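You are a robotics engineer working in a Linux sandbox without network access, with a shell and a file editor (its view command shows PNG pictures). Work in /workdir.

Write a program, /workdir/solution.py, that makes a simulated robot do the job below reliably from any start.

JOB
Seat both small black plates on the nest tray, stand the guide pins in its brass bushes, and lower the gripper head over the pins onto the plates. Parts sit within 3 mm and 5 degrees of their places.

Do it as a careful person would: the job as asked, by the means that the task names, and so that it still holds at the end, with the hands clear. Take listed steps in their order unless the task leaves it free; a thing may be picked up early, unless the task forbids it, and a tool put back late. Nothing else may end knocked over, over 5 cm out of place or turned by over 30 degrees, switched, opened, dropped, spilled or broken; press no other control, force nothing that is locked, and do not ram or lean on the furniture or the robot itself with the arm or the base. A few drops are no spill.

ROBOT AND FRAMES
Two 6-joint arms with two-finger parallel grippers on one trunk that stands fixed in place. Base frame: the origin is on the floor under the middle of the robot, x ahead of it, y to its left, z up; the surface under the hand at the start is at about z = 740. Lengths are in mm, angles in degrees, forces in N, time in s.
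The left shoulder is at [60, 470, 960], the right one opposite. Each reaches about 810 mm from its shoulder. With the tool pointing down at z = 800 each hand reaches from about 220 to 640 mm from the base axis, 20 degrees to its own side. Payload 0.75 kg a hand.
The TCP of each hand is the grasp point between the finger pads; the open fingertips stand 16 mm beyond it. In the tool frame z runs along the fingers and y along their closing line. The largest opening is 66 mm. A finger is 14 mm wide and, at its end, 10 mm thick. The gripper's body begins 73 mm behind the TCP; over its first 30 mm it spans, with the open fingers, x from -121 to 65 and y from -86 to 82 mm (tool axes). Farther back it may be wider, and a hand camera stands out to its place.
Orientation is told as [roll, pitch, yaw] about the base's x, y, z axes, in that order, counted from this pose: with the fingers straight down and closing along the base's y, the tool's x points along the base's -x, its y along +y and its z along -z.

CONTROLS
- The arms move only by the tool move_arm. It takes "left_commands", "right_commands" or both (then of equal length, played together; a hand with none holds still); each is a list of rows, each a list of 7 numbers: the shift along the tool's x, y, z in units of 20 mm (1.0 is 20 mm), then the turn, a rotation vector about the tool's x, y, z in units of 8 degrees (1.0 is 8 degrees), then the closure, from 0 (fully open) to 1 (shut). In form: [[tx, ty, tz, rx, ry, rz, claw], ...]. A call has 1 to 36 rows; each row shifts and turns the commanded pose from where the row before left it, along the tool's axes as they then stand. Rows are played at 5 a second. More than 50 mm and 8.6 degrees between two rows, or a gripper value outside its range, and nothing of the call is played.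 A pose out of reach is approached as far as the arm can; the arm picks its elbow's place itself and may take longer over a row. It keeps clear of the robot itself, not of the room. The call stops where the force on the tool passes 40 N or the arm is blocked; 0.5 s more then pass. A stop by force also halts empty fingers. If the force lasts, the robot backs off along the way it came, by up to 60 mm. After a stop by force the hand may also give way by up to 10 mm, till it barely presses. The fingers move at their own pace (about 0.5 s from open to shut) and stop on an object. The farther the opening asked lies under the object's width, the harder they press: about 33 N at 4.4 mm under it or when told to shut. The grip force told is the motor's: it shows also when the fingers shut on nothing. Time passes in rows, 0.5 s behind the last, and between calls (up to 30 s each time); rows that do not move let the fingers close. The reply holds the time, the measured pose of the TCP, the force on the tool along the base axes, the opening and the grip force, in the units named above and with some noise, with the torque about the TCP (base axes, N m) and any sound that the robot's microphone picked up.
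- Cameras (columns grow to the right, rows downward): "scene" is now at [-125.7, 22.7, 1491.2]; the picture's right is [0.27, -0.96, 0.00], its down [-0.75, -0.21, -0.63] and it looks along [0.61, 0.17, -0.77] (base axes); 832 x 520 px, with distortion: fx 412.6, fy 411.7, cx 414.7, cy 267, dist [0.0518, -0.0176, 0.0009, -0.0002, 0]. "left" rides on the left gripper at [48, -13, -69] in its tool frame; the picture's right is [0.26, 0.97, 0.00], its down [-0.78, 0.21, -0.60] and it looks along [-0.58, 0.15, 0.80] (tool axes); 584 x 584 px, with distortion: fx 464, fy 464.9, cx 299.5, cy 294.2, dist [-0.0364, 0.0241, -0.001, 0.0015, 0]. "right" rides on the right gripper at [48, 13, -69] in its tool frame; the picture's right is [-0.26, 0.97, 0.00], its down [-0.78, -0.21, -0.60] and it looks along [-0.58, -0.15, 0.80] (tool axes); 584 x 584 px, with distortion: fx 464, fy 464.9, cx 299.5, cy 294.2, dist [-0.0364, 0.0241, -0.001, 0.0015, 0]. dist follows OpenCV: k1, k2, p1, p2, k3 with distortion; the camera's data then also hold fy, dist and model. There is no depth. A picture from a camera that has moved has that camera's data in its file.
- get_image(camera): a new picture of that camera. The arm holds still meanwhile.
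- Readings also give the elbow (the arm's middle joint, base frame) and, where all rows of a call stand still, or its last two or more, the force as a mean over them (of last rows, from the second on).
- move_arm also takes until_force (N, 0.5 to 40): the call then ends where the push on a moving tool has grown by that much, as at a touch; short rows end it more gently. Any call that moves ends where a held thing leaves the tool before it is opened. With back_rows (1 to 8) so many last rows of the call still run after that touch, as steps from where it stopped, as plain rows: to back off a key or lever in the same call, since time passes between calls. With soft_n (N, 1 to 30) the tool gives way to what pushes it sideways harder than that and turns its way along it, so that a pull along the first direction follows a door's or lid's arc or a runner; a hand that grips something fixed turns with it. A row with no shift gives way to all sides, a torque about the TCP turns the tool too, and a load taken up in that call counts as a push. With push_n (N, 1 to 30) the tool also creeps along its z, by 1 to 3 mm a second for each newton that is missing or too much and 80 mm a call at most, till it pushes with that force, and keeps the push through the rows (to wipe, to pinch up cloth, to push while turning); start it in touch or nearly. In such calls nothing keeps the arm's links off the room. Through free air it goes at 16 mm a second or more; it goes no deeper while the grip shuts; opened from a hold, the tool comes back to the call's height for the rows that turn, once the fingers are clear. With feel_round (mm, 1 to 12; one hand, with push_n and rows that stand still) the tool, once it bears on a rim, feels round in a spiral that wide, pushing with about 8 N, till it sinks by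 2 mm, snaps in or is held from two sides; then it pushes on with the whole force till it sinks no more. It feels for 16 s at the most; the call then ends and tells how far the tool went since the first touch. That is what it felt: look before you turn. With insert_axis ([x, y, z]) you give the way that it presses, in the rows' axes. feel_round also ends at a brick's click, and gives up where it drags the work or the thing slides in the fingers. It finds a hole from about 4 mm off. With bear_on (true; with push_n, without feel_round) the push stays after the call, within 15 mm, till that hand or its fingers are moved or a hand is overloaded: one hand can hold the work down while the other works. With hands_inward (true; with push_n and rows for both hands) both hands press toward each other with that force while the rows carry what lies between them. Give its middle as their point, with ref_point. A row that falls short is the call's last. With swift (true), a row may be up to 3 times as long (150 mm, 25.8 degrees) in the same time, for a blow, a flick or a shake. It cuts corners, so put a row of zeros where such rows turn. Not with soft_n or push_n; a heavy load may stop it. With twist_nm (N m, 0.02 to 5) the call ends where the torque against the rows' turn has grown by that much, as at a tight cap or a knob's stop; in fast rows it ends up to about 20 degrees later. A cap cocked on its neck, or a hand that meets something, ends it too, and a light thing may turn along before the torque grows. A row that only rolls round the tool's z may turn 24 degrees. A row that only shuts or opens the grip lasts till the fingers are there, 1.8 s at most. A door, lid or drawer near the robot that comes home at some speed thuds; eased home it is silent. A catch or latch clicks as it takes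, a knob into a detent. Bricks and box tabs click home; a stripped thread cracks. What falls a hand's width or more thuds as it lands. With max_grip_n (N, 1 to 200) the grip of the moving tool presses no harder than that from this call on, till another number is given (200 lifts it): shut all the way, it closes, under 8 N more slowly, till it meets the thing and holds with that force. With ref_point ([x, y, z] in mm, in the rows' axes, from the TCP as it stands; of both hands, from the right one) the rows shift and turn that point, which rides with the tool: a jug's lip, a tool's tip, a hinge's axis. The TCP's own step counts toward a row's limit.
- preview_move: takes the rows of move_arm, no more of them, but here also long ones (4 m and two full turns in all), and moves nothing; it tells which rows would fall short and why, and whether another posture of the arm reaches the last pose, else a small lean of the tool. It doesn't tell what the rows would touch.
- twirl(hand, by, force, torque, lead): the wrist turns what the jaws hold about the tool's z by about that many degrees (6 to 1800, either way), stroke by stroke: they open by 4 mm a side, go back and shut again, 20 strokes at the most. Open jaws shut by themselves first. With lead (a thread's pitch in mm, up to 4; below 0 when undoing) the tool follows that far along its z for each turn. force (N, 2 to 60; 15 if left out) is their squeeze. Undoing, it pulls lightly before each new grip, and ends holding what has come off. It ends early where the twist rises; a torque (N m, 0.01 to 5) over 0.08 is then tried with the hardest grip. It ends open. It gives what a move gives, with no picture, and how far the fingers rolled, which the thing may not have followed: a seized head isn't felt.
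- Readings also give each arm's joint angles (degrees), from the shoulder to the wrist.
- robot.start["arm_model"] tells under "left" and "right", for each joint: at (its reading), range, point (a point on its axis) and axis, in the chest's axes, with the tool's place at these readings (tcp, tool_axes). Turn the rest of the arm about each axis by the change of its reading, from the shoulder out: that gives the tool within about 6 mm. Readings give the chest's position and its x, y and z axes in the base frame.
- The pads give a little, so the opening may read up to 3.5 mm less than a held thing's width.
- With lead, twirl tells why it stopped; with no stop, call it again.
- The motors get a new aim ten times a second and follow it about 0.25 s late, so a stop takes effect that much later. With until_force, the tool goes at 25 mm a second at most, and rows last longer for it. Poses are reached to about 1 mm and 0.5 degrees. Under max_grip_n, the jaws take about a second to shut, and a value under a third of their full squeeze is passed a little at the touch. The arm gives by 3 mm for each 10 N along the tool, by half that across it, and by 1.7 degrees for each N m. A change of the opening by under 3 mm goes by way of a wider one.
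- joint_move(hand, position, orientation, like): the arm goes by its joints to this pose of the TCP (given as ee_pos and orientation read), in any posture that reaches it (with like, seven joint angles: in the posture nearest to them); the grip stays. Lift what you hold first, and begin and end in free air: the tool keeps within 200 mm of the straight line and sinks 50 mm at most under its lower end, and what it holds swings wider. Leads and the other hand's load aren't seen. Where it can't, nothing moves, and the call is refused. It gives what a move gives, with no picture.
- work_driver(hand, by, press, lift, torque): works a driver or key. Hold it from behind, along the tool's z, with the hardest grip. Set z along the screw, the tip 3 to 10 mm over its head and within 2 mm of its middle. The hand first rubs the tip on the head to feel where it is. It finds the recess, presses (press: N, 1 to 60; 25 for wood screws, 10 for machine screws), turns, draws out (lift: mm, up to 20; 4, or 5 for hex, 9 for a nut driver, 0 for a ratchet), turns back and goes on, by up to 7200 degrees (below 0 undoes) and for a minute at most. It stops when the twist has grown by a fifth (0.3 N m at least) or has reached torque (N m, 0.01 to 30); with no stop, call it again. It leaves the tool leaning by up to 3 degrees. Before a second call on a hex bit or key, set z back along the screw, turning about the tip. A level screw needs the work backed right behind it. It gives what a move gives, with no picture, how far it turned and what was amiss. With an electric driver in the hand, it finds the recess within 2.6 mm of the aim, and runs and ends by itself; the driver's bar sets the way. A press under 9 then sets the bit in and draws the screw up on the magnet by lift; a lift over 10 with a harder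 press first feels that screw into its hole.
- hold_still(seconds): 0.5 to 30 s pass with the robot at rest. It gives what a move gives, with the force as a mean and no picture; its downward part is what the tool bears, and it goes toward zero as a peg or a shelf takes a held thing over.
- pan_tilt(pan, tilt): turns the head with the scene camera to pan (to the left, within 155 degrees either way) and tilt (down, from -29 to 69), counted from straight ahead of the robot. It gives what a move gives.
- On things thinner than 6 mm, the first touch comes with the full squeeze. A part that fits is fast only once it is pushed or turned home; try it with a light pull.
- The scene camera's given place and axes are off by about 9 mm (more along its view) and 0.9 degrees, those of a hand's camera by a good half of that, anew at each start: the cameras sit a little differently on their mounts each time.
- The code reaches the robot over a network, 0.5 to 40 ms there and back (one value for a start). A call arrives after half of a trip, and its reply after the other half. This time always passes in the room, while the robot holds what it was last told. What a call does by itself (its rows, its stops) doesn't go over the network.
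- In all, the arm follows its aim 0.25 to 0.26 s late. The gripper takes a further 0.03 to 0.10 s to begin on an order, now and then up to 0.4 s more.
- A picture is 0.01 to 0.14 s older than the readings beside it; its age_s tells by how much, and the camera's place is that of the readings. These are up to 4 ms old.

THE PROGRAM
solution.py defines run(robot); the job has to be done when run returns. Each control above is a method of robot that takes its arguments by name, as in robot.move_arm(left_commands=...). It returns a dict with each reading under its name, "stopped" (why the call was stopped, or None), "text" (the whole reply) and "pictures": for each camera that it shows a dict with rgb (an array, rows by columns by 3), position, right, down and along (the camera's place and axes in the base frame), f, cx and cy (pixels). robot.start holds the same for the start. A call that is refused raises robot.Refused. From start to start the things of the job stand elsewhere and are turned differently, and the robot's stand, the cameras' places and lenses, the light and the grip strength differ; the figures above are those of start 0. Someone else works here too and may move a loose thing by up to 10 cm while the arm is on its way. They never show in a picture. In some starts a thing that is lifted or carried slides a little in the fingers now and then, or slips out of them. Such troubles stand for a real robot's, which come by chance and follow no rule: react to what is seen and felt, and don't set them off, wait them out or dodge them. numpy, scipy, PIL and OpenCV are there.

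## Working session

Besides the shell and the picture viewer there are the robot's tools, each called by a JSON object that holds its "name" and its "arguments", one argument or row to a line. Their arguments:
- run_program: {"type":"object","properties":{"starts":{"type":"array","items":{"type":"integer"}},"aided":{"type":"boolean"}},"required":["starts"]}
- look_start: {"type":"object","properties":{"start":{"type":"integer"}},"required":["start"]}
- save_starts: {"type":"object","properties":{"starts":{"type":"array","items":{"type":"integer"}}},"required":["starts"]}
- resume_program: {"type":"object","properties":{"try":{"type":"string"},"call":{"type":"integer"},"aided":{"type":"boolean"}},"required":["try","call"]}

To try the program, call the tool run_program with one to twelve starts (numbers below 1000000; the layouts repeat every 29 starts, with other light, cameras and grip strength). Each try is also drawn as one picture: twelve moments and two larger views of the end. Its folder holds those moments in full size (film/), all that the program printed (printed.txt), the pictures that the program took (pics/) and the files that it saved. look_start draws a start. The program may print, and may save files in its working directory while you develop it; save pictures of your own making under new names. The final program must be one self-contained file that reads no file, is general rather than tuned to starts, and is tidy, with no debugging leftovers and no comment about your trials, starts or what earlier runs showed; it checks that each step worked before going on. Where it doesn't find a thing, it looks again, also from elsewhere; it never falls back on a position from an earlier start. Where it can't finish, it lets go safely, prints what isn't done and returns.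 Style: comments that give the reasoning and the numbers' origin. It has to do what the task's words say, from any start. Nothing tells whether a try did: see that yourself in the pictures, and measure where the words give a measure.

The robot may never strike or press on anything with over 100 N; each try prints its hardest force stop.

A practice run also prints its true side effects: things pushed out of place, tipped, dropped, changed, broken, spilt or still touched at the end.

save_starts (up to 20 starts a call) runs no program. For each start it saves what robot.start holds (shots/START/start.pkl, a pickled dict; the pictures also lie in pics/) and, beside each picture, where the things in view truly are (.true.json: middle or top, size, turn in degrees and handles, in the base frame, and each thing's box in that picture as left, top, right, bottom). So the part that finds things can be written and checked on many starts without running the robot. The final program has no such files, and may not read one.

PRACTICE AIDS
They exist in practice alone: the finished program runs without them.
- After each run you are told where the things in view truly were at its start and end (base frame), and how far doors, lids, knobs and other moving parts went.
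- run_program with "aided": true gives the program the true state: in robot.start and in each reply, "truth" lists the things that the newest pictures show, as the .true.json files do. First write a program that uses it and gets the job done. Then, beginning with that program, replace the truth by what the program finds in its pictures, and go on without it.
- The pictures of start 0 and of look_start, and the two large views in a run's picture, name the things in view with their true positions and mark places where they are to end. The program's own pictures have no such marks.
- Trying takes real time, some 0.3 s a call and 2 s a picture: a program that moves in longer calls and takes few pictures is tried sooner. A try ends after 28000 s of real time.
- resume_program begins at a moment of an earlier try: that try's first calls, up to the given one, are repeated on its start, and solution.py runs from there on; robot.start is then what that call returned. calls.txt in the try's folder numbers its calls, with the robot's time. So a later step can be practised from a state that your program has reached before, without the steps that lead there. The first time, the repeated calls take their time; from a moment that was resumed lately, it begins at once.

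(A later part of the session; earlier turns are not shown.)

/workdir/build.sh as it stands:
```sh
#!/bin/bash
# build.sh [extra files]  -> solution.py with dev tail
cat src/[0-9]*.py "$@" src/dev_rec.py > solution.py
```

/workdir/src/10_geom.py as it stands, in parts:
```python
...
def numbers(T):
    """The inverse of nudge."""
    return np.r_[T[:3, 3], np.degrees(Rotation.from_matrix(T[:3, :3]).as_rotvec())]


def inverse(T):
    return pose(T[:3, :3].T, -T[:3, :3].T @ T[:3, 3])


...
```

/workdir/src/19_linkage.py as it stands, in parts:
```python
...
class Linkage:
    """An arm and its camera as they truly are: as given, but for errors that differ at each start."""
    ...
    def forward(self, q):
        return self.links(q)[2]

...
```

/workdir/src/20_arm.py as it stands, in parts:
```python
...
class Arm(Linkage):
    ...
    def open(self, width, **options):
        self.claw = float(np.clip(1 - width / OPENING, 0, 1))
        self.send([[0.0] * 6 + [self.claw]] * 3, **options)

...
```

{"name": "resume_program", "arguments": {
  "try": "016_start4",
  "call": 219,
  "aided": true
}}

```text
start 4: the program ran to its end; ended at 429 s after 24 calls; force stops 0; side effects: teach head is still touched; picture: runs/017_start4/film.png
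truly, at the start (base frame, mm): small black plate middle [453.0, 194.0, 744.0], turned 52.0 degrees; guide pin middle [313.0, -84.0, 792.0], turned -80.0 degrees; small black plate middle [568.0, 7.0, 744.0], turned -106.0 degrees; guide pin middle [363.0, -75.0, 792.0], turned -80.0 degrees; gripper head middle [628.0, 160.0, 785.0], turned 85.0 degrees; pin block middle [338.0, -80.0, 752.0], turned -80.0 degrees; case middle [320.0, -205.0, 748.0], turned -87.0 degrees; case middle [440.0, -205.0, 748.0], turned -92.0 degrees; ribbed rest middle [455.0, 15.0, 748.0], turned -90.0 degrees; nest tray middle [315.0, 140.0, 757.0], turned -90.0 degrees; brown mailer left inner wall middle [353.0, -339.0, 741.0], turned to -0.0 degrees (shut 90.0, open 0.0); blue plug middle [324.0, 351.0, 746.0], turned -90.0 degrees; red plug middle [392.0, 351.0, 746.0], turned -90.0 degrees; brown mailer left wall top middle [353.0, -370.0, 741.0], turned to -0.0 degrees (shut 90.0, open 0.0); yellow plug middle [256.0, 351.0, 746.0], turned -90.0 degrees; brown mailer left outer wall middle [353.0, -402.0, 741.0], turned to -0.0 degrees (shut 90.0, open 0.0)
truly, at the end (base frame, mm): small black plate middle [315.0, 108.0, 772.0], turned 90.0 degrees; guide pin middle [315.0, 224.0, 801.0], turned -158.0 degrees; small black plate middle [310.0, 172.0, 774.0], turned 90.0 degrees; guide pin middle [315.0, 56.0, 801.0], turned -56.0 degrees; gripper head middle [624.0, 163.0, 900.0], turned 85.0 degrees; parking stand middle [555.0, 145.0, 761.0], turned -90.0 degrees; brown mailer middle [353.0, -515.0, 741.0], turned -90.0 degrees; brown mailer front wall middle [279.0, -515.0, 741.0], turned to 0.0 degrees (shut 90.0, open 0.0); piping chart middle [739.0, 405.0, 860.0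], turned -90.0 degrees; ribbed rest middle [455.0, 15.0, 748.0], turned -90.0 degrees; brown mailer right front ear middle [280.0, -615.0, 741.0], turned to -0.0 degrees (shut 90.0, open 0.0); brown mailer back wall middle [428.0, -515.0, 741.0], turned to -0.0 degrees (shut 90.0, open 0.0); brown mailer right outer wall middle [353.0, -628.0, 741.0], turned to -0.0 degrees (shut 90.0, open 0.0); brown mailer left front ear middle [280.0, -415.0, 741.0], turned to -0.0 degrees (shut 90.0, open 0.0); brown mailer left outer wall middle [353.0, -402.0, 741.0], turned to -0.0 degrees (shut 90.0, open 0.0); brown mailer right wall top middle [353.0, -660.0, 741.0], turned to -0.0 degrees (shut 90.0, open 0.0)
truly, parts that move: brown mailer left inner wall turns from 90 (shut) to 0 (open) degrees: -0 at the start, -0 to -0 on the way, -0 at the end; brown mailer left wall top turns from 90 (shut) to 0 (open) degrees: -0 at the start, -0 to -0 on the way, -0 at the end; brown mailer left outer wall turns from 90 (shut) to 0 (open) degrees: -0 at the start, -0 to -0 on the way, -0 at the end; brown mailer front wall turns from 90 (shut) to 0 (open) degrees: 0 at the start, 0 to 0 on the way, 0 at the end; brown mailer back wall turns from 90 (shut) to 0 (open) degrees: -0 at the start, -0 to -0 on the way, -0 at the end; brown mailer left front ear turns from 90 (shut) to 0 (open) degrees: -0 at the start, -0 to -0 on the way, -0 at the end; brown mailer right back ear turns from 90 (shut) to 0 (open) degrees: 0 at the start, 0 to 0 on the way, 0 at the end; brown mailer left back ear turns from 90 (shut) to 0 (open) degrees: 0 at the start, 0 to 0 on the way, 0 at the end
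2] [ 32.2  49.1  54.  -16.3  52.8  34.5] [1.7, -0.4, -6.9] [-0.04, -0.15, -0.05] None
(0, 0, 10) [626.8, 166.7, 877.1] [ 32.2  48.7  52.8 -15.9  54.4  33.8] [0.9, -0.4, -6.3] [-0.04, -0.16, -0.08] None
(0, 0, 10) [625.0, 165.6, 889.3] [ 32.2  47.8  52.4 -15.7  55.6  33.5] [2.1, -2.1, -6.4] [-0.05, -0.13, -0.06] None
(0, 0, 10) [625.0, 166.8, 896.5] [ 32.2  47.4  51.4 -15.4  57.   33. ] [1.4, -0.6, -6.7] [-0.05, -0.12, -0.05] None
(0, 0, 10) [626.1, 165.8, 907.4] [ 32.2  47.1  50.1 -15.2  58.5  32.5] [3.4, -2.2, -7.2] [-0.03, -0.12, -0.01] None
(0, 0, 10) [626.4, 165.9, 917.8] [ 32.2  46.6  48.9 -15.   60.1  32.1] [1.1, -0.2, -6.9] [-0.03, -0.11, -0.05] None
(0, 0, 10) [625.8, 166.3, 927.9] [ 32.2  46.4  47.5 -14.7  61.8  31.6] [1.4, -0.8, -7.1] [-0.03, -0.12, -0.03] None
h [625.3, 166.0, 929.1] [ 32.2  46.3  47.4 -14.7  61.8  31.6] [1.5, -1.7, -6.0] [-0.02, -0.12, -0.04] None
h [626.0, 164.2, 931.2] [ 32.3  46.2  47.2 -14.7  61.9  31.5] [-0.5, 0.2, -5.8] [-0.03, -0.15, -0.05] None
h [627.8, 165.1, 933.2] [ 32.3  46.2  47.1 -14.7  61.9  31.5] [0.8, 0.4, -6.9] [-0.05, -0.16, -0.02] None
(0, 0, -10) [625.6, 163.5, 928.7] [ 32.3  46.1  47.9 -14.7  60.7  31.7] [8.3, -5.7, -4.2] [0.05, 0.1, 0.01] None
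(0, 0, -10) [628.0, 163.7, 925.5] [ 32.3  46.1  48.9 -14.9  59.3  32.1] [6.3, -4.0, -2.6] [0.02, 0.14, 0.03] None
(0, 0, -10) [627.1, 164.2, 917.9] [ 32.3  46.1  50.3 -15.1  57.7  32.7] [4.2, -3.1, -2.9] [0.06, 0.12, 0.03] None
(0, 0, -10) [628.6, 164.0, 911.6] [ 32.3  46.1  51.5 -15.4  56.1  33.2] [1.1, -1.0, -2.2] [0.0, 0.07, 0.04] None
(0, 0, -10) [628.1, 162.4, 908.8] [ 32.3  46.1  52.4 -15.7  54.7  33.6] [0.7, -1.0, -2.5] [0.07, 0.13, 0.04] None
(0, 0, -10) [628.1, 162.5, 897.2] [ 32.3  46.7  53.6 -16.1  53.1  34.2] [-0.4, 0.7, -2.1] [0.05, 0.07, 0.06] None
(0, 0, 10) [628.7, 164.6, 895.9] [ 32.3  46.8  53.3 -16.   54.1  34. ] [-4.6, 3.6, -5.2] [-0.04, -0.14, -0.03] None
(0, 0, 10) [626.8, 164.1, 901.0] [ 32.3  46.8  52.3 -15.8  55.5  33.6] [-4.3, 1.8, -5.7] [-0.05, -0.12, -0.03] None
(0, 0, 10) [626.5, 164.8, 905.6] [ 32.3  46.7  51.2 -15.4  57.1  33. ] [-0.8, 0.6, -5.8] [-0.03, -0.12, -0.04] None
(0, 0, 10) [626.7, 165.7, 912.3] [ 32.3  46.7  49.9 -15.2  58.6  32.5] [-0.8, 0.0, -6.7] [-0.04, -0.12, -0.02] None
(0, 0, 10) [625.3, 164.4, 918.6] [ 32.3  46.7  48.6 -14.9  60.2  31.9] [1.3, -0.7, -5.6] [-0.05, -0.17, -0.03] None
(0, 0, 10) [627.6, 165.5, 928.3] [ 32.3  46.7  46.8 -14.6  62.1  31.4] [1.7, -1.6, -6.7] [-0.06, -0.13, 0.0] None
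calls 25 pics 0 cpu 1
```

```bash
cd /workdir; head -5 runs/017_start4/printed.txt; cat > exp_lift.py <<'EOF'

def run(robot):
    r=robot.hold_still(seconds=.5)
    a=Linkage('left')
    def st(tag,r):
        print(tag,r['time_s'],r['left_ee_pos'],np.delete(r['left_joint angles'],2),r['left_force'],r['stopped'])
    st('0',r)
    def mj(d,n=2):
        q=np.delete(robot.log[-1][2]['left_joint angles'],2); s=numbers(inverse(a.forward(q))@a.forward(q+np.r_[d,0,0,0]))/[20,20,20,8,8,8]/n
        r=robot.move_arm(left_commands=[[*s,1]]*n); st(str(d),r)
        for i in range(4): st('  h',robot.hold_still(seconds=.5))
    mj((0,-3,0)); mj((0,-3,0)); mj((0,3,0)); mj((0,-3,0),6); mj((0,-6,0),4)
EOF
./build.sh exp_lift.py
```

```text
dict_keys(['stopped', 'text', 'time_s', 'left_ee_pos', 'left_orientation', 'left_force', 'left_mean force', 'left_ft_torque', 'left_gripper_width', 'left_gripper_force', 'left_joint angles', 'left_elbow', 'right_ee_pos', 'right_orientation', 'right_force', 'right_mean force', 'right_ft_torque', 'right_gripper_width', 'right_gripper_force', 'right_joint angles', 'right_elbow', 'chest position', 'chest axes', 'head pan, tilt', 'truth', 'pictures', 'arm_model'])
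0 [627.9, 166.0, 847.9] [ 32.2  50.6  54.9 -16.8  50.6  35.3] [1.9, -1.2, -7.3] [-0.07, -0.12, -0.04] None
(0, 0, 10) [626.2, 166.6, 857.4] [ 32.2  49.9  54.4 -16.5  51.7  34.8] [1.2, -1.1, -6.9] [-0.05, -0.12, -0.02] None
(0, 0, 10) [626.0, 166.0, 867.2] [ 32.2  49.1  54.  -16.3  52.8  34.5] [1.7, -0.4, -6.9] [-0.04, -0.15, -0.05] None
(0, 0, 10) [626.8, 166.7, 877.1] [ 32.2  48.7  52.8 -15.9  54.4  33.8] [0.9, -0.4, -6.3] [-0.04, -0.16, -0.08] None
```

{"name": "resume_program", "arguments": {
  "try": "016_start4",
  "call": 219,
  "aided": true
}}

```text
start 4: the program ran to its end; ended at 422 s after 26 calls; force stops 0; side effects: teach head is still touched; picture: runs/018_start4/film.png
truly, at the start (base frame, mm): small black plate middle [453.0, 194.0, 744.0], turned 52.0 degrees; guide pin middle [313.0, -84.0, 792.0], turned -80.0 degrees; small black plate middle [568.0, 7.0, 744.0], turned -106.0 degrees; guide pin middle [363.0, -75.0, 792.0], turned -80.0 degrees; gripper head middle [628.0, 160.0, 785.0], turned 85.0 degrees; pin block middle [338.0, -80.0, 752.0], turned -80.0 degrees; case middle [320.0, -205.0, 748.0], turned -87.0 degrees; case middle [440.0, -205.0, 748.0], turned -92.0 degrees; ribbed rest middle [455.0, 15.0, 748.0], turned -90.0 degrees; nest tray middle [315.0, 140.0, 757.0], turned -90.0 degrees; brown mailer left inner wall middle [353.0, -339.0, 741.0], turned to -0.0 degrees (shut 90.0, open 0.0); blue plug middle [324.0, 351.0, 746.0], turned -90.0 degrees; red plug middle [392.0, 351.0, 746.0], turned -90.0 degrees; brown mailer left wall top middle [353.0, -370.0, 741.0], turned to -0.0 degrees (shut 90.0, open 0.0); yellow plug middle [256.0, 351.0, 746.0], turned -90.0 degrees; brown mailer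 left outer wall middle [353.0, -402.0, 741.0], turned to -0.0 degrees (shut 90.0, open 0.0)
truly, at the end (base frame, mm): small black plate middle [315.0, 108.0, 772.0], turned 90.0 degrees; guide pin middle [315.0, 224.0, 801.0], turned -158.0 degrees; small black plate middle [310.0, 172.0, 774.0], turned 90.0 degrees; guide pin middle [315.0, 56.0, 801.0], turned -56.0 degrees; gripper head middle [616.0, 167.0, 809.0], turned 85.0 degrees; parking stand middle [555.0, 145.0, 761.0], turned -90.0 degrees; ribbed rest middle [455.0, 15.0, 748.0], turned -90.0 degrees; piping chart middle [739.0, 405.0, 860.0], turned -90.0 degrees; brown mailer middle [353.0, -515.0, 741.0], turned -90.0 degrees; brown mailer front wall middle [279.0, -515.0, 741.0], turned to 0.0 degrees (shut 90.0, open 0.0); brown mailer right front ear middle [280.0, -615.0, 741.0], turned to -0.0 degrees (shut 90.0, open 0.0); brown mailer back wall middle [428.0, -515.0, 741.0], turned to -0.0 degrees (shut 90.0, open 0.0); brown mailer right outer wall middle [353.0, -628.0, 741.0], turned to -0.0 degrees (shut 90.0, open 0.0); brown mailer left front ear middle [280.0, -415.0, 741.0], turned to -0.0 degrees (shut 90.0, open 0.0); brown mailer left outer wall middle [353.0, -402.0, 741.0], turned to -0.0 degrees (shut 90.0, open 0.0); red plug middle [392.0, 351.0, 746.0], turned -90.0 degrees
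truly, parts that move: brown mailer left inner wall turns from 90 (shut) to 0 (open) degrees: -0 at the start, -0 to -0 on the way, -0 at the end; brown mailer left wall top turns from 90 (shut) to 0 (open) degrees: -0 at the start, -0 to -0 on the way, -0 at the end; brown mailer left outer wall turns from 90 (shut) to 0 (open) degrees: -0 at the start, -0 to -0 on the way, -0 at the end; brown mailer front wall turns from 90 (shut) to 0 (open) degrees: 0 at the start, 0 to 0 on the way, 0 at the end; brown mailer right front ear turns from 90 (shut) to 0 (open) degrees: -0 at the start, -0 to -0 on the way, -0 at the end; brown mailer back wall turns from 90 (shut) to 0 (open) degrees: -0 at the start, -0 to -0 on the way, -0 at the end; brown mailer right outer wall turns from 90 (shut) to 0 (open) degrees: -0 at the start, -0 to -0 on the way, -0 at the end; brown mailer left front ear turns from 90 (shut) to 0 (open) degrees: -0 at the start, -0 to -0 on the way, -0 at the end
.9, -8.7] None
  h 398.9 [629.0, 161.4, 865.1] [ 32.2  49.   54.9 -16.3  50.3  34.7] [13.1, -7.9, -8.4] None
  h 399.9 [627.6, 161.7, 866.5] [ 32.2  48.9  54.9 -16.3  50.3  34.7] [12.5, -7.2, -8.6] None
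[7] STOPPED stopped in row 2 (left hand): the arm was blocked; the commanded pose is now the measured one
(0, -3, 0) 401.2 [627.8, 164.9, 863.0] [ 32.2  48.9  55.5 -16.7  50.2  35.2] [1.8, -0.5, -2.3] stopped in row 2 (left hand): the arm was blocked; the commanded pose is now the measured one
  h 402.3 [627.7, 164.9, 862.7] [ 32.2  48.9  55.6 -16.7  50.2  35.2] [0.4, -0.1, -2.9] None
  h 403.3 [627.0, 164.8, 863.5] [ 32.2  48.9  55.6 -16.7  50.2  35.2] [0.0, 0.4, -3.2] None
  h 404.3 [626.9, 164.9, 863.2] [ 32.2  48.9  55.6 -16.7  50.2  35.2] [0.2, 0.0, -2.8] None
  h 405.3 [627.7, 164.8, 861.9] [ 32.2  48.9  55.6 -16.7  50.2  35.2] [0.2, -0.4, -2.9] None
(0, 3, 0) 406.2 [622.2, 168.2, 833.1] [ 32.2  51.5  55.7 -16.6  50.4  35.2] [2.2, -1.7, -0.6] None
  h 407.2 [621.7, 167.6, 832.3] [ 32.2  51.5  55.9 -16.6  50.2  35.2] [0.7, 0.0, -2.6] None
  h 408.2 [621.6, 167.7, 832.0] [ 32.2  51.5  56.  -16.6  50.2  35.2] [0.3, -0.7, -2.7] None
  h 409.3 [620.4, 167.6, 831.8] [ 32.2  51.5  56.  -16.6  50.2  35.2] [-1.2, -0.9, -2.3] None
  h 410.3 [620.4, 167.7, 831.5] [ 32.2  51.5  56.  -16.6  50.2  35.2] [0.5, 0.6, -2.2] None
(0, -3, 0) 412.0 [621.8, 167.8, 839.2] [ 32.2  50.8  56.1 -16.6  50.3  35.3] [4.3, -2.2, -7.0] None
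  h 413.0 [621.9, 167.8, 839.7] [ 32.2  50.7  56.1 -16.6  50.3  35.3] [3.9, -2.3, -6.2] None
  h 414.0 [621.7, 166.4, 840.3] [ 32.2  50.7  56.1 -16.6  50.4  35.3] [3.6, -2.2, -7.1] None
  h 415.0 [621.8, 166.4, 840.8] [ 32.2  50.6  56.  -16.6  50.4  35.3] [4.6, -2.1, -6.3] None
  h 416.0 [622.8, 167.8, 841.1] [ 32.2  50.6  56.  -16.6  50.4  35.3] [4.1, -2.0, -5.9] None
[22] STOPPED stopped in row 4 (left hand): the arm was blocked; the commanded pose is now the measured one
(0, -6, 0) 417.6 [618.6, 169.2, 839.3] [ 32.2  50.   57.6 -16.7  49.6  35.7] [1.6, -2.5, -2.0] stopped in row 4 (left hand): the arm was blocked; the commanded pose is now the measured one
  h 418.6 [618.5, 169.3, 839.0] [ 32.2  50.   57.6 -16.7  49.6  35.7] [2.1, -0.9, -2.1] None
  h 419.6 [619.3, 169.8, 838.2] [ 32.2  50.   57.7 -16.7  49.6  35.7] [1.3, -0.4, -2.4] None
  h 420.6 [619.1, 169.9, 837.9] [ 32.2  50.   57.7 -16.7  49.6  35.7] [1.1, -0.6, -2.4] None
  h 421.7 [619.2, 170.4, 838.9] [ 32.2  50.   57.7 -16.7  49.5  35.7] [0.5, -1.1, -3.1] None
calls 27 pics 0 cpu 2
```

```bash
cd /workdir; cat runs/018_start4/printed.txt
```

```text
0 394.9 [627.9, 166.0, 847.9] [ 32.2  50.6  54.9 -16.8  50.6  35.3] [1.9, -1.2, -7.3] None
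(0, -3, 0) 395.8 [628.8, 163.6, 864.3] [ 32.2  49.1  54.9 -16.4  50.2  34.8] [13.6, -8.9, -8.0] None
  h 396.8 [628.7, 163.5, 864.8] [ 32.2  49.1  54.9 -16.4  50.3  34.7] [12.1, -8.5, -9.3] None
  h 397.8 [629.0, 161.4, 864.6] [ 32.2  49.   54.9 -16.4  50.3  34.7] [12.6, -7.9, -8.7] None
  h 398.9 [629.0, 161.4, 865.1] [ 32.2  49.   54.9 -16.3  50.3  34.7] [13.1, -7.9, -8.4] None
  h 399.9 [627.6, 161.7, 866.5] [ 32.2  48.9  54.9 -16.3  50.3  34.7] [12.5, -7.2, -8.6] None
[7] STOPPED stopped in row 2 (left hand): the arm was blocked; the commanded pose is now the measured one
(0, -3, 0) 401.2 [627.8, 164.9, 863.0] [ 32.2  48.9  55.5 -16.7  50.2  35.2] [1.8, -0.5, -2.3] stopped in row 2 (left hand): the arm was blocked; the commanded pose is now the measured one
  h 402.3 [627.7, 164.9, 862.7] [ 32.2  48.9  55.6 -16.7  50.2  35.2] [0.4, -0.1, -2.9] None
  h 403.3 [627.0, 164.8, 863.5] [ 32.2  48.9  55.6 -16.7  50.2  35.2] [0.0, 0.4, -3.2] None
  h 404.3 [626.9, 164.9, 863.2] [ 32.2  48.9  55.6 -16.7  50.2  35.2] [0.2, 0.0, -2.8] None
  h 405.3 [627.7, 164.8, 861.9] [ 32.2  48.9  55.6 -16.7  50.2  35.2] [0.2, -0.4, -2.9] None
(0, 3, 0) 406.2 [622.2, 168.2, 833.1] [ 32.2  51.5  55.7 -16.6  50.4  35.2] [2.2, -1.7, -0.6] None
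  h 407.2 [621.7, 167.6, 832.3] [ 32.2  51.5  55.9 -16.6  50.2  35.2] [0.7, 0.0, -2.6] None
  h 408.2 [621.6, 167.7, 832.0] [ 32.2  51.5  56.  -16.6  50.2  35.2] [0.3, -0.7, -2.7] None
  h 409.3 [620.4, 167.6, 831.8] [ 32.2  51.5  56.  -16.6  50.2  35.2] [-1.2, -0.9, -2.3] None
  h 410.3 [620.4, 167.7, 831.5] [ 32.2  51.5  56.  -16.6  50.2  35.2] [0.5, 0.6, -2.2] None
(0, -3, 0) 412.0 [621.8, 167.8, 839.2] [ 32.2  50.8  56.1 -16.6  50.3  35.3] [4.3, -2.2, -7.0] None
  h 413.0 [621.9, 167.8, 839.7] [ 32.2  50.7  56.1 -16.6  50.3  35.3] [3.9, -2.3, -6.2] None
  h 414.0 [621.7, 166.4, 840.3] [ 32.2  50.7  56.1 -16.6  50.4  35.3] [3.6, -2.2, -7.1] None
  h 415.0 [621.8, 166.4, 840.8] [ 32.2  50.6  56.  -16.6  50.4  35.3] [4.6, -2.1, -6.3] None
  h 416.0 [622.8, 167.8, 841.1] [ 32.2  50.6  56.  -16.6  50.4  35.3] [4.1, -2.0, -5.9] None
[22] STOPPED stopped in row 4 (left hand): the arm was blocked; the commanded pose is now the measured one
(0, -6, 0) 417.6 [618.6, 169.2, 839.3] [ 32.2  50.   57.6 -16.7  49.6  35.7] [1.6, -2.5, -2.0] stopped in row 4 (left hand): the arm was blocked; the commanded pose is now the measured one
  h 418.6 [618.5, 169.3, 839.0] [ 32.2  50.   57.6 -16.7  49.6  35.7] [2.1, -0.9, -2.1] None
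  h 419.6 [619.3, 169.8, 838.2] [ 32.2  50.   57.7 -16.7  49.6  35.7] [1.3, -0.4, -2.4] None
  h 420.6 [619.1, 169.9, 837.9] [ 32.2  50.   57.7 -16.7  49.6  35.7] [1.1, -0.6, -2.4] None
  h 421.7 [619.2, 170.4, 838.9] [ 32.2  50.   57.7 -16.7  49.5  35.7] [0.5, -1.1, -3.1] None
calls 27 pics 0 cpu 2
```

```bash
cd /workdir; cat > exp_lift.py <<'EOF'

def run(robot):
    r=robot.hold_still(seconds=.5)
    a=Linkage('left'); Q=lambda:np.delete(robot.log[-1][2]['left_joint angles'],2)
    C=[Q()+(0,-1.6,-1,0,0,0)]
    def st(tag,r):
        print(tag,r['time_s'],r['left_ee_pos'],Q()[1:5],'err',(Q()-C[0])[1:3],r['left_force'],(r['stopped'] or '')[:50])
    st('0',r)
    def mj(d,n=2):
        d=np.array([0,d[0],d[1],0,d[2],0.]); rows=[[*numbers(inverse(a.forward(C[0]+d*i/n))@a.forward(C[0]+d*(i+1)/n))/[20,20,20,8,8,8],1] for i in range(n)]
        r=robot.move_arm(left_commands=rows+[[0]*6+[1]]*2); C[0]=C[0]+d; st(str(d[[1,2,4]]),r)
        if r['stopped']: C[0]=Q()
    mj((0,-15,15),6)
    mj((-2.5,0,0))
    for i in range(6): mj((0,0,5))
    mj((-2.5,0,0)); mj((-2.5,0,0))
    mj((5,0,0),4); mj((0,0,-30),6); mj((-2.5,0,0)); mj((-2.5,0,0))
    for i in range(3): st('h',robot.hold_still(seconds=10))
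    for i in range(8): mj((0,0,5))
    mj((-2.5,0,0)); mj((-2.5,0,0))
EOF
./build.sh exp_lift.py
```

```text
(no output)
```

{"name": "resume_program", "arguments": {
  "try": "016_start4",
  "call": 219,
  "aided": true
}}

```text
start 4: the program ran to its end; ended at 460 s after 28 calls; force stops 0; side effects: teach head is still touched; picture: runs/019_start4/film.png
truly, at the start (base frame, mm): small black plate middle [453.0, 194.0, 744.0], turned 52.0 degrees; guide pin middle [313.0, -84.0, 792.0], turned -80.0 degrees; small black plate middle [568.0, 7.0, 744.0], turned -106.0 degrees; guide pin middle [363.0, -75.0, 792.0], turned -80.0 degrees; gripper head middle [628.0, 160.0, 785.0], turned 85.0 degrees; pin block middle [338.0, -80.0, 752.0], turned -80.0 degrees; case middle [320.0, -205.0, 748.0], turned -87.0 degrees; case middle [440.0, -205.0, 748.0], turned -92.0 degrees; ribbed rest middle [455.0, 15.0, 748.0], turned -90.0 degrees; nest tray middle [315.0, 140.0, 757.0], turned -90.0 degrees; brown mailer left inner wall middle [353.0, -339.0, 741.0], turned to -0.0 degrees (shut 90.0, open 0.0); blue plug middle [324.0, 351.0, 746.0], turned -90.0 degrees; red plug middle [392.0, 351.0, 746.0], turned -90.0 degrees; brown mailer left wall top middle [353.0, -370.0, 741.0], turned to -0.0 degrees (shut 90.0, open 0.0); yellow plug middle [256.0, 351.0, 746.0], turned -90.0 degrees; brown mailer left outer wall middle [353.0, -402.0, 741.0], turned to -0.0 degrees (shut 90.0, open 0.0)
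truly, at the end (base frame, mm): small black plate middle [315.0, 108.0, 772.0], turned 90.0 degrees; guide pin middle [315.0, 224.0, 801.0], turned -158.0 degrees; small black plate middle [310.0, 172.0, 774.0], turned 90.0 degrees; guide pin middle [315.0, 56.0, 801.0], turned -56.0 degrees; gripper head middle [511.0, 247.0, 929.0], turned 97.0 degrees; parking stand middle [555.0, 145.0, 761.0], turned -90.0 degrees; red plug middle [392.0, 351.0, 746.0], turned -90.0 degrees; brown mailer middle [353.0, -515.0, 741.0], turned -90.0 degrees; brown mailer front wall middle [279.0, -515.0, 741.0], turned to 0.0 degrees (shut 90.0, open 0.0); brown mailer right front ear middle [280.0, -615.0, 741.0], turned to -0.0 degrees (shut 90.0, open 0.0); brown mailer back wall middle [428.0, -515.0, 741.0], turned to -0.0 degrees (shut 90.0, open 0.0); brown mailer right outer wall middle [353.0, -628.0, 741.0], turned to -0.0 degrees (shut 90.0, open 0.0); brown mailer left front ear middle [280.0, -415.0, 741.0], turned to -0.0 degrees (shut 90.0, open 0.0); piping chart middle [739.0, 405.0, 860.0], turned -90.0 degrees; brown mailer left outer wall middle [353.0, -402.0, 741.0], turned to -0.0 degrees (shut 90.0, open 0.0); nest tray middle [315.0, 140.0, 757.0], turned -90.0 degrees
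truly, parts that move: brown mailer left inner wall turns from 90 (shut) to 0 (open) degrees: -0 at the start, -0 to -0 on the way, -0 at the end; brown mailer left wall top turns from 90 (shut) to 0 (open) degrees: -0 at the start, -0 to -0 on the way, -0 at the end; brown mailer left outer wall turns from 90 (shut) to 0 (open) degrees: -0 at the start, -0 to -0 on the way, -0 at the end; brown mailer front wall turns from 90 (shut) to 0 (open) degrees: 0 at the start, 0 to 0 on the way, 0 at the end; brown mailer right front ear turns from 90 (shut) to 0 (open) degrees: -0 at the start, -0 to -0 on the way, -0 at the end; brown mailer back wall turns from 90 (shut) to 0 (open) degrees: -0 at the start, -0 to -0 on the way, -0 at the end; brown mailer right outer wall turns from 90 (shut) to 0 (open) degrees: -0 at the start, -0 to -0 on the way, -0 at the end; brown mailer left front ear turns from 90 (shut) to 0 (open) degrees: -0 at the start, -0 to -0 on the way, -0 at the end
12.7, -7.2] 
[0. 0. 5.] 402.3 [599.6, 196.1, 922.4] [ 49.8  39.6 -16.5  80.4] err [3.3 0.7] [11.6, -7.6, -7.2] 
[0. 0. 5.] 403.7 [586.4, 204.8, 919.1] [ 49.7  40.1 -16.5  84.7] err [3.2 1.2] [16.8, -10.8, -6.1] 
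[0. 0. 5.] 405.0 [572.6, 214.7, 917.8] [ 49.7  40.2 -16.6  89.4] err [3.2 1.3] [20.0, -12.5, -5.5] 
[0. 0. 5.] 406.3 [557.3, 223.7, 919.9] [ 49.6  39.9 -16.5  94.9] err [3.1 1. ] [10.7, -6.5, -7.0] 
[-2.5  0.   0. ] 407.6 [556.6, 223.4, 921.2] [ 49.5  39.9 -16.5  95.1] err [5.5 1. ] [30.9, -18.8, -6.1] 
[11] STOPPED stopped in row 3 (left hand): the arm was blocked; the commanded pose is now the measured one
[-2.5  0.   0. ] 408.7 [554.9, 223.9, 922.2] [ 49.5  39.8 -16.5  95.3] err [8.  0.9] [1.7, -0.3, -2.4] stopped in row 3 (left hand): the arm was blocked;
[5. 0. 0.] 410.4 [551.7, 225.5, 876.4] [ 54.1  40.3 -16.4  94.9] err [-0.4  0.5] [-0.8, 0.9, -2.4] 
[  0.   0. -30.] 412.5 [633.2, 167.4, 879.7] [ 54.7  39.5 -16.2  66.5] err [ 0.2 -0.3] [-8.1, 4.9, -4.3] 
[-2.5  0.   0. ] 413.9 [634.2, 166.9, 878.7] [ 54.6  40.3 -16.3  65.3] err [2.6 0.5] [14.5, -9.3, -5.5] 
[-2.5  0.   0. ] 415.2 [632.6, 167.7, 876.7] [ 54.6  40.7 -16.4  64.9] err [5.1 0.9] [24.0, -15.2, -9.3] 
h 425.7 [633.4, 167.5, 882.2] [ 54.1  40.8 -16.4  65. ] err [4.6 1. ] [19.7, -13.9, -8.1] 
h 436.2 [635.2, 167.8, 887.3] [ 53.6  40.9 -16.4  65. ] err [4.1 1.1] [17.8, -11.0, -8.0] 
h 446.7 [635.3, 167.2, 893.7] [ 53.1  40.9 -16.4  65. ] err [3.6 1.1] [15.3, -10.3, -6.8] 
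[0. 0. 5.] 448.1 [623.5, 176.3, 890.0] [ 53.   40.7 -16.4  69.5] err [3.5 0.9] [19.1, -12.5, -6.2] 
[0. 0. 5.] 449.4 [609.9, 187.2, 893.3] [ 53.   39.4 -16.3  75.9] err [ 3.5 -0.4] [6.0, -3.1, -8.5] 
[0. 0. 5.] 450.7 [596.6, 195.3, 887.4] [ 52.9  40.1 -16.3  79.8] err [3.4 0.3] [14.5, -8.8, -6.7] 
[0. 0. 5.] 452.0 [581.8, 205.9, 887.5] [ 52.8  40.1 -16.2  85. ] err [3.3 0.3] [16.4, -11.0, -5.2] 
[0. 0. 5.] 453.4 [568.8, 215.1, 888.8] [ 52.7  39.9 -16.2  90. ] err [3.2 0.1] [12.9, -7.9, -7.3] 
[0. 0. 5.] 454.7 [553.8, 224.3, 907.4] [ 51.2  39.6 -16.3  95.5] err [ 1.7 -0.2] [0.6, -0.4, -5.9] 
[0. 0. 5.] 456.0 [540.9, 231.2, 908.9] [ 51.1  39.7 -16.3 100. ] err [ 1.6 -0.1] [9.6, -6.1, -2.8] 
[0. 0. 5.] 457.3 [524.6, 240.9, 913.8] [ 51.1  39.6 -16.4 105.4] err [ 1.6 -0.2] [0.5, -0.6, -6.4] 
[-2.5  0.   0. ] 458.6 [525.4, 240.5, 934.4] [ 49.1  39.3 -16.4 105.8] err [ 2.1 -0.5] [0.2, -0.9, -6.4] 
[-2.5  0.   0. ] 460.0 [526.5, 238.8, 958.2] [ 46.5  39.3 -16.3 105.6] err [ 2.  -0.5] [5.8, -2.8, -4.3] 
calls 29 pics 0 cpu 2
```

```bash
cd /workdir; cat runs/019_start4/printed.txt
```

```text
0 394.9 [627.9, 166.0, 847.9] [ 50.6  54.9 -16.8  50.6] err [1.6 1. ] [1.9, -1.2, -7.3] 
[  0. -15.  15.] 397.0 [638.0, 167.4, 930.5] [ 50.3  39.8 -16.4  65.6] err [1.3 0.9] [-0.4, 0.3, -5.8] 
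[-2.5  0.   0. ] 398.4 [639.5, 166.6, 934.6] [ 50.   39.8 -16.5  65.4] err [3.5 0.9] [17.9, -11.7, -5.9] 
[0. 0. 5.] 399.7 [627.7, 175.0, 925.9] [ 49.9  40.3 -16.6  69.6] err [3.4 1.4] [19.2, -12.7, -5.3] 
[0. 0. 5.] 401.0 [614.0, 185.1, 923.1] [ 49.9  40.2 -16.5  74.7] err [3.4 1.3] [19.4, -12.7, -7.2] 
[0. 0. 5.] 402.3 [599.6, 196.1, 922.4] [ 49.8  39.6 -16.5  80.4] err [3.3 0.7] [11.6, -7.6, -7.2] 
[0. 0. 5.] 403.7 [586.4, 204.8, 919.1] [ 49.7  40.1 -16.5  84.7] err [3.2 1.2] [16.8, -10.8, -6.1] 
[0. 0. 5.] 405.0 [572.6, 214.7, 917.8] [ 49.7  40.2 -16.6  89.4] err [3.2 1.3] [20.0, -12.5, -5.5] 
[0. 0. 5.] 406.3 [557.3, 223.7, 919.9] [ 49.6  39.9 -16.5  94.9] err [3.1 1. ] [10.7, -6.5, -7.0] 
[-2.5  0.   0. ] 407.6 [556.6, 223.4, 921.2] [ 49.5  39.9 -16.5  95.1] err [5.5 1. ] [30.9, -18.8, -6.1] 
[11] STOPPED stopped in row 3 (left hand): the arm was blocked; the commanded pose is now the measured one
[-2.5  0.   0. ] 408.7 [554.9, 223.9, 922.2] [ 49.5  39.8 -16.5  95.3] err [8.  0.9] [1.7, -0.3, -2.4] stopped in row 3 (left hand): the arm was blocked;
[5. 0. 0.] 410.4 [551.7, 225.5, 876.4] [ 54.1  40.3 -16.4  94.9] err [-0.4  0.5] [-0.8, 0.9, -2.4] 
[  0.   0. -30.] 412.5 [633.2, 167.4, 879.7] [ 54.7  39.5 -16.2  66.5] err [ 0.2 -0.3] [-8.1, 4.9, -4.3] 
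[-2.5  0.   0. ] 413.9 [634.2, 166.9, 878.7] [ 54.6  40.3 -16.3  65.3] err [2.6 0.5] [14.5, -9.3, -5.5] 
[-2.5  0.   0. ] 415.2 [632.6, 167.7, 876.7] [ 54.6  40.7 -16.4  64.9] err [5.1 0.9] [24.0, -15.2, -9.3] 
h 425.7 [633.4, 167.5, 882.2] [ 54.1  40.8 -16.4  65. ] err [4.6 1. ] [19.7, -13.9, -8.1] 
h 436.2 [635.2, 167.8, 887.3] [ 53.6  40.9 -16.4  65. ] err [4.1 1.1] [17.8, -11.0, -8.0] 
h 446.7 [635.3, 167.2, 893.7] [ 53.1  40.9 -16.4  65. ] err [3.6 1.1] [15.3, -10.3, -6.8] 
[0. 0. 5.] 448.1 [623.5, 176.3, 890.0] [ 53.   40.7 -16.4  69.5] err [3.5 0.9] [19.1, -12.5, -6.2] 
[0. 0. 5.] 449.4 [609.9, 187.2, 893.3] [ 53.   39.4 -16.3  75.9] err [ 3.5 -0.4] [6.0, -3.1, -8.5] 
[0. 0. 5.] 450.7 [596.6, 195.3, 887.4] [ 52.9  40.1 -16.3  79.8] err [3.4 0.3] [14.5, -8.8, -6.7] 
[0. 0. 5.] 452.0 [581.8, 205.9, 887.5] [ 52.8  40.1 -16.2  85. ] err [3.3 0.3] [16.4, -11.0, -5.2] 
[0. 0. 5.] 453.4 [568.8, 215.1, 888.8] [ 52.7  39.9 -16.2  90. ] err [3.2 0.1] [12.9, -7.9, -7.3] 
[0. 0. 5.] 454.7 [553.8, 224.3, 907.4] [ 51.2  39.6 -16.3  95.5] err [ 1.7 -0.2] [0.6, -0.4, -5.9] 
[0. 0. 5.] 456.0 [540.9, 231.2, 908.9] [ 51.1  39.7 -16.3 100. ] err [ 1.6 -0.1] [9.6, -6.1, -2.8] 
[0. 0. 5.] 457.3 [524.6, 240.9, 913.8] [ 51.1  39.6 -16.4 105.4] err [ 1.6 -0.2] [0.5, -0.6, -6.4] 
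[-2.5  0.   0. ] 458.6 [525.4, 240.5, 934.4] [ 49.1  39.3 -16.4 105.8] err [ 2.1 -0.5] [0.2, -0.9, -6.4] 
[-2.5  0.   0. ] 460.0 [526.5, 238.8, 958.2] [ 46.5  39.3 -16.3 105.6] err [ 2.  -0.5] [5.8, -2.8, -4.3] 
calls 29 pics 0 cpu 2
```

```bash
cd /workdir; python - <<'EOF'
s=open('exp_lift.py').read()
s=s[:s.index('    mj((0,-15,15),6)')]+'''    mj((-3,0,0),15); mj((3,0,0),3); mj((-1.8,0,0),3); mj((-1.2,0,0),3); mj((-2,0,0),5)
    mj((0,-15,15),6); mj((10,-5,-5),8)
    for k in range(3):
        for i in range(5): mj((-.8,0,0),4)
        mj((4,0,-15),6)
    st('h',robot.hold_still(seconds=10))
    mj((0,0,70),15)
    for i in range(4): mj((-.8,0,0),4)
    mj((-4,0,0),4)
    mj((-4,0,0),2)
'''
open('exp_lift.py','w').write(s)
EOF
./build.sh exp_lift.py
```

```text
(no output)
```

{"name": "resume_program", "arguments": {
  "try": "016_start4",
  "call": 219,
  "aided": true
}}

```text
start 4: the program ran to its end; ended at 467 s after 34 calls; force stops 0; side effects: teach head is still touched; picture: runs/020_start4/film.png
truly, at the start (base frame, mm): small black plate middle [453.0, 194.0, 744.0], turned 52.0 degrees; guide pin middle [313.0, -84.0, 792.0], turned -80.0 degrees; small black plate middle [568.0, 7.0, 744.0], turned -106.0 degrees; guide pin middle [363.0, -75.0, 792.0], turned -80.0 degrees; gripper head middle [628.0, 160.0, 785.0], turned 85.0 degrees; pin block middle [338.0, -80.0, 752.0], turned -80.0 degrees; case middle [320.0, -205.0, 748.0], turned -87.0 degrees; case middle [440.0, -205.0, 748.0], turned -92.0 degrees; ribbed rest middle [455.0, 15.0, 748.0], turned -90.0 degrees; nest tray middle [315.0, 140.0, 757.0], turned -90.0 degrees; brown mailer left inner wall middle [353.0, -339.0, 741.0], turned to -0.0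 degrees (shut 90.0, open 0.0); blue plug middle [324.0, 351.0, 746.0], turned -90.0 degrees; red plug middle [392.0, 351.0, 746.0], turned -90.0 degrees; brown mailer left wall top middle [353.0, -370.0, 741.0], turned to -0.0 degrees (shut 90.0, open 0.0); yellow plug middle [256.0, 351.0, 746.0], turned -90.0 degrees; brown mailer left outer wall middle [353.0, -402.0, 741.0], turned to -0.0 degrees (shut 90.0, open 0.0)
truly, at the end (base frame, mm): small black plate middle [315.0, 108.0, 772.0], turned 90.0 degrees; guide pin middle [315.0, 224.0, 801.0], turned -158.0 degrees; small black plate middle [310.0, 172.0, 774.0], turned 90.0 degrees; guide pin middle [315.0, 56.0, 801.0], turned -56.0 degrees; gripper head middle [590.0, 198.0, 980.0], turned 95.0 degrees; parking stand middle [555.0, 145.0, 761.0], turned -90.0 degrees; brown mailer middle [353.0, -515.0, 741.0], turned -90.0 degrees; brown mailer front wall middle [279.0, -515.0, 741.0], turned to 0.0 degrees (shut 90.0, open 0.0); brown mailer right front ear middle [280.0, -615.0, 741.0], turned to -0.0 degrees (shut 90.0, open 0.0); brown mailer back wall middle [428.0, -515.0, 741.0], turned to -0.0 degrees (shut 90.0, open 0.0); brown mailer right outer wall middle [353.0, -628.0, 741.0], turned to -0.0 degrees (shut 90.0, open 0.0); brown mailer left front ear middle [280.0, -415.0, 741.0], turned to -0.0 degrees (shut 90.0, open 0.0); brown mailer left outer wall middle [353.0, -402.0, 741.0], turned to -0.0 degrees (shut 90.0, open 0.0); brown mailer right wall top middle [353.0, -660.0, 741.0], turned to -0.0 degrees (shut 90.0, open 0.0); brown mailer right back ear middle [426.0, -615.0, 741.0], turned to 0.0 degrees (shut 90.0, open 0.0); brown mailer left back ear middle [426.0, -415.0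, 741.0], turned to 0.0 degrees (shut 90.0, open 0.0)
truly, parts that move: brown mailer left inner wall turns from 90 (shut) to 0 (open) degrees: -0 at the start, -0 to -0 on the way, -0 at the end; brown mailer left wall top turns from 90 (shut) to 0 (open) degrees: -0 at the start, -0 to -0 on the way, -0 at the end; brown mailer left outer wall turns from 90 (shut) to 0 (open) degrees: -0 at the start, -0 to -0 on the way, -0 at the end; brown mailer front wall turns from 90 (shut) to 0 (open) degrees: 0 at the start, 0 to 0 on the way, 0 at the end; brown mailer right front ear turns from 90 (shut) to 0 (open) degrees: -0 at the start, -0 to -0 on the way, -0 at the end; brown mailer back wall turns from 90 (shut) to 0 (open) degrees: -0 at the start, -0 to -0 on the way, -0 at the end; brown mailer right outer wall turns from 90 (shut) to 0 (open) degrees: -0 at the start, -0 to -0 on the way, -0 at the end; brown mailer left front ear turns from 90 (shut) to 0 (open) degrees: -0 at the start, -0 to -0 on the way, -0 at the end
 ] 415.2 [661.0, 149.5, 939.3] [ 53.1  35.  -16.5  60.3] err [1.5 1.1] [5.7, -2.7, -5.6] 
[-0.8  0.   0. ] 417.0 [660.6, 146.9, 937.2] [ 53.   35.7 -16.4  59.7] err [2.2 1.8] [17.8, -11.1, -4.7] 
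[-0.8  0.   0. ] 418.7 [662.0, 149.3, 940.3] [ 52.9  35.3 -16.7  60.1] err [2.9 1.4] [18.0, -11.7, -5.1] 
[  4.   0. -15.] 420.8 [689.3, 120.2, 965.9] [ 53.2  35.5 -16.5  45.4] err [-0.8  1.6] [-6.1, 3.8, -3.4] 
[-0.8  0.   0. ] 422.6 [689.7, 120.3, 965.9] [ 53.5  34.9 -16.5  45.9] err [0.3 1. ] [-4.1, 2.9, -5.0] 
[-0.8  0.   0. ] 424.3 [690.0, 119.5, 967.5] [ 53.5  34.7 -16.1  45.7] err [1.1 0.8] [0.3, -0.3, -5.7] 
[-0.8  0.   0. ] 426.0 [690.6, 120.1, 965.4] [ 53.3  35.4 -16.7  45.3] err [1.7 1.5] [14.6, -8.1, -4.4] 
[-0.8  0.   0. ] 427.7 [689.6, 118.6, 964.1] [ 53.3  35.7 -16.4  45. ] err [2.5 1.8] [8.8, -5.3, -5.6] 
[-0.8  0.   0. ] 429.5 [690.5, 119.8, 969.8] [ 53.2  35.2 -16.4  45.4] err [3.2 1.3] [17.8, -11.3, -5.6] 
[  4.   0. -15.] 431.7 [710.2, 92.5, 1006.8] [ 53.4  35.2 -16.1  30.3] err [-0.6  1.3] [-2.9, 1.9, -2.5] 
[-0.8  0.   0. ] 433.4 [711.3, 92.7, 1005.8] [ 53.5  35.  -16.9  30.4] err [0.3 1.1] [6.3, -3.5, -1.7] 
[-0.8  0.   0. ] 435.1 [711.2, 92.5, 1005.8] [ 53.4  35.1 -16.5  30.4] err [1.  1.2] [8.5, -6.1, -3.3] 
[-0.8  0.   0. ] 436.9 [709.9, 92.4, 1004.9] [ 53.4  35.1 -16.1  30.7] err [1.8 1.2] [7.8, -5.1, -3.6] 
[-0.8  0.   0. ] 438.6 [710.3, 93.0, 1007.7] [ 53.3  35.1 -16.5  30.5] err [2.5 1.2] [5.3, -3.5, -7.1] 
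[-0.8  0.   0. ] 440.3 [710.0, 91.9, 1009.6] [ 53.2  35.2 -16.5  30.1] err [3.2 1.3] [18.5, -13.5, -5.7] 
[  4.   0. -15.] 442.4 [718.7, 70.7, 1048.6] [ 53.6  35.1 -15.7  16. ] err [-0.4  1.2] [-7.6, 6.5, -4.0] 
h 452.9 [719.1, 70.3, 1048.5] [ 53.8  34.8 -15.7  15.9] err [-0.2  0.9] [-3.1, 2.4, -3.6] 
[ 0.  0. 70.] 456.9 [598.2, 197.8, 899.7] [ 53.9  35.8 -16.7  84.2] err [-0.1  1.9] [1.4, -0.4, -3.8] 
[-0.8  0.   0. ] 458.6 [596.6, 197.7, 905.6] [ 53.9  34.8 -16.7  85.3] err [0.7 0.9] [-3.7, 1.9, -5.4] 
[-0.8  0.   0. ] 460.4 [594.8, 196.7, 904.8] [ 53.7  35.4 -16.7  85.1] err [1.3 1.5] [0.8, 0.0, -7.2] 
[-0.8  0.   0. ] 462.1 [596.1, 197.5, 913.2] [ 53.   35.  -16.5  85.2] err [1.4 1.1] [9.2, -5.4, -3.8] 
[-0.8  0.   0. ] 463.8 [597.1, 196.5, 922.2] [ 52.   35.2 -16.5  84.8] err [1.2 1.3] [9.5, -6.2, -3.8] 
[-4.  0.  0.] 465.5 [598.6, 195.0, 965.6] [ 47.6  35.7 -16.5  84.4] err [0.8 1.8] [10.3, -6.7, -2.3] 
[-4.  0.  0.] 466.9 [595.2, 197.4, 1008.5] [ 43.3  36.1 -16.5  84.5] err [0.5 2.2] [9.9, -6.9, -1.5] 
calls 35 pics 0 cpu 2
```

```bash
cd /workdir; cat runs/020_start4/printed.txt
```

```text
0 394.9 [627.9, 166.0, 847.9] [ 50.6  54.9 -16.8  50.6] err [1.6 1. ] [1.9, -1.2, -7.3] 
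[-3.  0.  0.] 398.8 [632.5, 161.4, 885.8] [ 47.5  54.4 -16.5  50.3] err [1.5 0.5] [9.0, -5.9, -4.2] 
[3. 0. 0.] 400.4 [631.5, 162.1, 875.7] [ 48.4  54.6 -16.5  50.3] err [-0.6  0.7] [-2.6, 1.1, -2.9] 
[-1.8  0.   0. ] 401.9 [631.8, 161.0, 875.6] [ 48.4  54.4 -16.5  50.5] err [1.2 0.5] [2.9, -2.3, -4.5] 
[-1.2  0.   0. ] 403.4 [632.3, 161.0, 885.2] [ 47.6  54.4 -16.6  50.5] err [1.6 0.5] [6.9, -4.9, -6.5] 
[-2.  0.  0.] 405.3 [633.3, 160.9, 907.2] [ 45.6  54.3 -16.5  50.8] err [1.6 0.4] [5.1, -3.5, -5.8] 
[  0. -15.  15.] 407.4 [638.0, 165.7, 988.7] [ 44.8  40.6 -16.4  65.2] err [0.8 1.7] [-0.7, -0.2, -6.5] 
[10. -5. -5.] 410.1 [661.0, 149.5, 935.9] [ 53.2  35.4 -16.8  60.2] err [-0.8  1.5] [-4.1, 2.5, -3.7] 
[-0.8  0.   0. ] 411.8 [660.6, 150.2, 939.5] [ 53.2  34.9 -16.7  60.6] err [0. 1.] [-3.9, 2.8, -5.1] 
[-0.8  0.   0. ] 413.5 [661.1, 148.3, 941.1] [ 53.2  34.6 -16.5  60.6] err [0.8 0.7] [8.1, -3.5, -2.5] 
[-0.8  0.   0. ] 415.2 [661.0, 149.5, 939.3] [ 53.1  35.  -16.5  60.3] err [1.5 1.1] [5.7, -2.7, -5.6] 
[-0.8  0.   0. ] 417.0 [660.6, 146.9, 937.2] [ 53.   35.7 -16.4  59.7] err [2.2 1.8] [17.8, -11.1, -4.7] 
[-0.8  0.   0. ] 418.7 [662.0, 149.3, 940.3] [ 52.9  35.3 -16.7  60.1] err [2.9 1.4] [18.0, -11.7, -5.1] 
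[  4.   0. -15.] 420.8 [689.3, 120.2, 965.9] [ 53.2  35.5 -16.5  45.4] err [-0.8  1.6] [-6.1, 3.8, -3.4] 
[-0.8  0.   0. ] 422.6 [689.7, 120.3, 965.9] [ 53.5  34.9 -16.5  45.9] err [0.3 1. ] [-4.1, 2.9, -5.0] 
[-0.8  0.   0. ] 424.3 [690.0, 119.5, 967.5] [ 53.5  34.7 -16.1  45.7] err [1.1 0.8] [0.3, -0.3, -5.7] 
[-0.8  0.   0. ] 426.0 [690.6, 120.1, 965.4] [ 53.3  35.4 -16.7  45.3] err [1.7 1.5] [14.6, -8.1, -4.4] 
[-0.8  0.   0. ] 427.7 [689.6, 118.6, 964.1] [ 53.3  35.7 -16.4  45. ] err [2.5 1.8] [8.8, -5.3, -5.6] 
[-0.8  0.   0. ] 429.5 [690.5, 119.8, 969.8] [ 53.2  35.2 -16.4  45.4] err [3.2 1.3] [17.8, -11.3, -5.6] 
[  4.   0. -15.] 431.7 [710.2, 92.5, 1006.8] [ 53.4  35.2 -16.1  30.3] err [-0.6  1.3] [-2.9, 1.9, -2.5] 
[-0.8  0.   0. ] 433.4 [711.3, 92.7, 1005.8] [ 53.5  35.  -16.9  30.4] err [0.3 1.1] [6.3, -3.5, -1.7] 
[-0.8  0.   0. ] 435.1 [711.2, 92.5, 1005.8] [ 53.4  35.1 -16.5  30.4] err [1.  1.2] [8.5, -6.1, -3.3] 
[-0.8  0.   0. ] 436.9 [709.9, 92.4, 1004.9] [ 53.4  35.1 -16.1  30.7] err [1.8 1.2] [7.8, -5.1, -3.6] 
[-0.8  0.   0. ] 438.6 [710.3, 93.0, 1007.7] [ 53.3  35.1 -16.5  30.5] err [2.5 1.2] [5.3, -3.5, -7.1] 
[-0.8  0.   0. ] 440.3 [710.0, 91.9, 1009.6] [ 53.2  35.2 -16.5  30.1] err [3.2 1.3] [18.5, -13.5, -5.7] 
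[  4.   0. -15.] 442.4 [718.7, 70.7, 1048.6] [ 53.6  35.1 -15.7  16. ] err [-0.4  1.2] [-7.6, 6.5, -4.0] 
h 452.9 [719.1, 70.3, 1048.5] [ 53.8  34.8 -15.7  15.9] err [-0.2  0.9] [-3.1, 2.4, -3.6] 
[ 0.  0. 70.] 456.9 [598.2, 197.8, 899.7] [ 53.9  35.8 -16.7  84.2] err [-0.1  1.9] [1.4, -0.4, -3.8] 
[-0.8  0.   0. ] 458.6 [596.6, 197.7, 905.6] [ 53.9  34.8 -16.7  85.3] err [0.7 0.9] [-3.7, 1.9, -5.4] 
[-0.8  0.   0. ] 460.4 [594.8, 196.7, 904.8] [ 53.7  35.4 -16.7  85.1] err [1.3 1.5] [0.8, 0.0, -7.2] 
[-0.8  0.   0. ] 462.1 [596.1, 197.5, 913.2] [ 53.   35.  -16.5  85.2] err [1.4 1.1] [9.2, -5.4, -3.8] 
[-0.8  0.   0. ] 463.8 [597.1, 196.5, 922.2] [ 52.   35.2 -16.5  84.8] err [1.2 1.3] [9.5, -6.2, -3.8] 
[-4.  0.  0.] 465.5 [598.6, 195.0, 965.6] [ 47.6  35.7 -16.5  84.4] err [0.8 1.8] [10.3, -6.7, -2.3] 
[-4.  0.  0.] 466.9 [595.2, 197.4, 1008.5] [ 43.3  36.1 -16.5  84.5] err [0.5 2.2] [9.9, -6.9, -1.5] 
calls 35 pics 0 cpu 2
```

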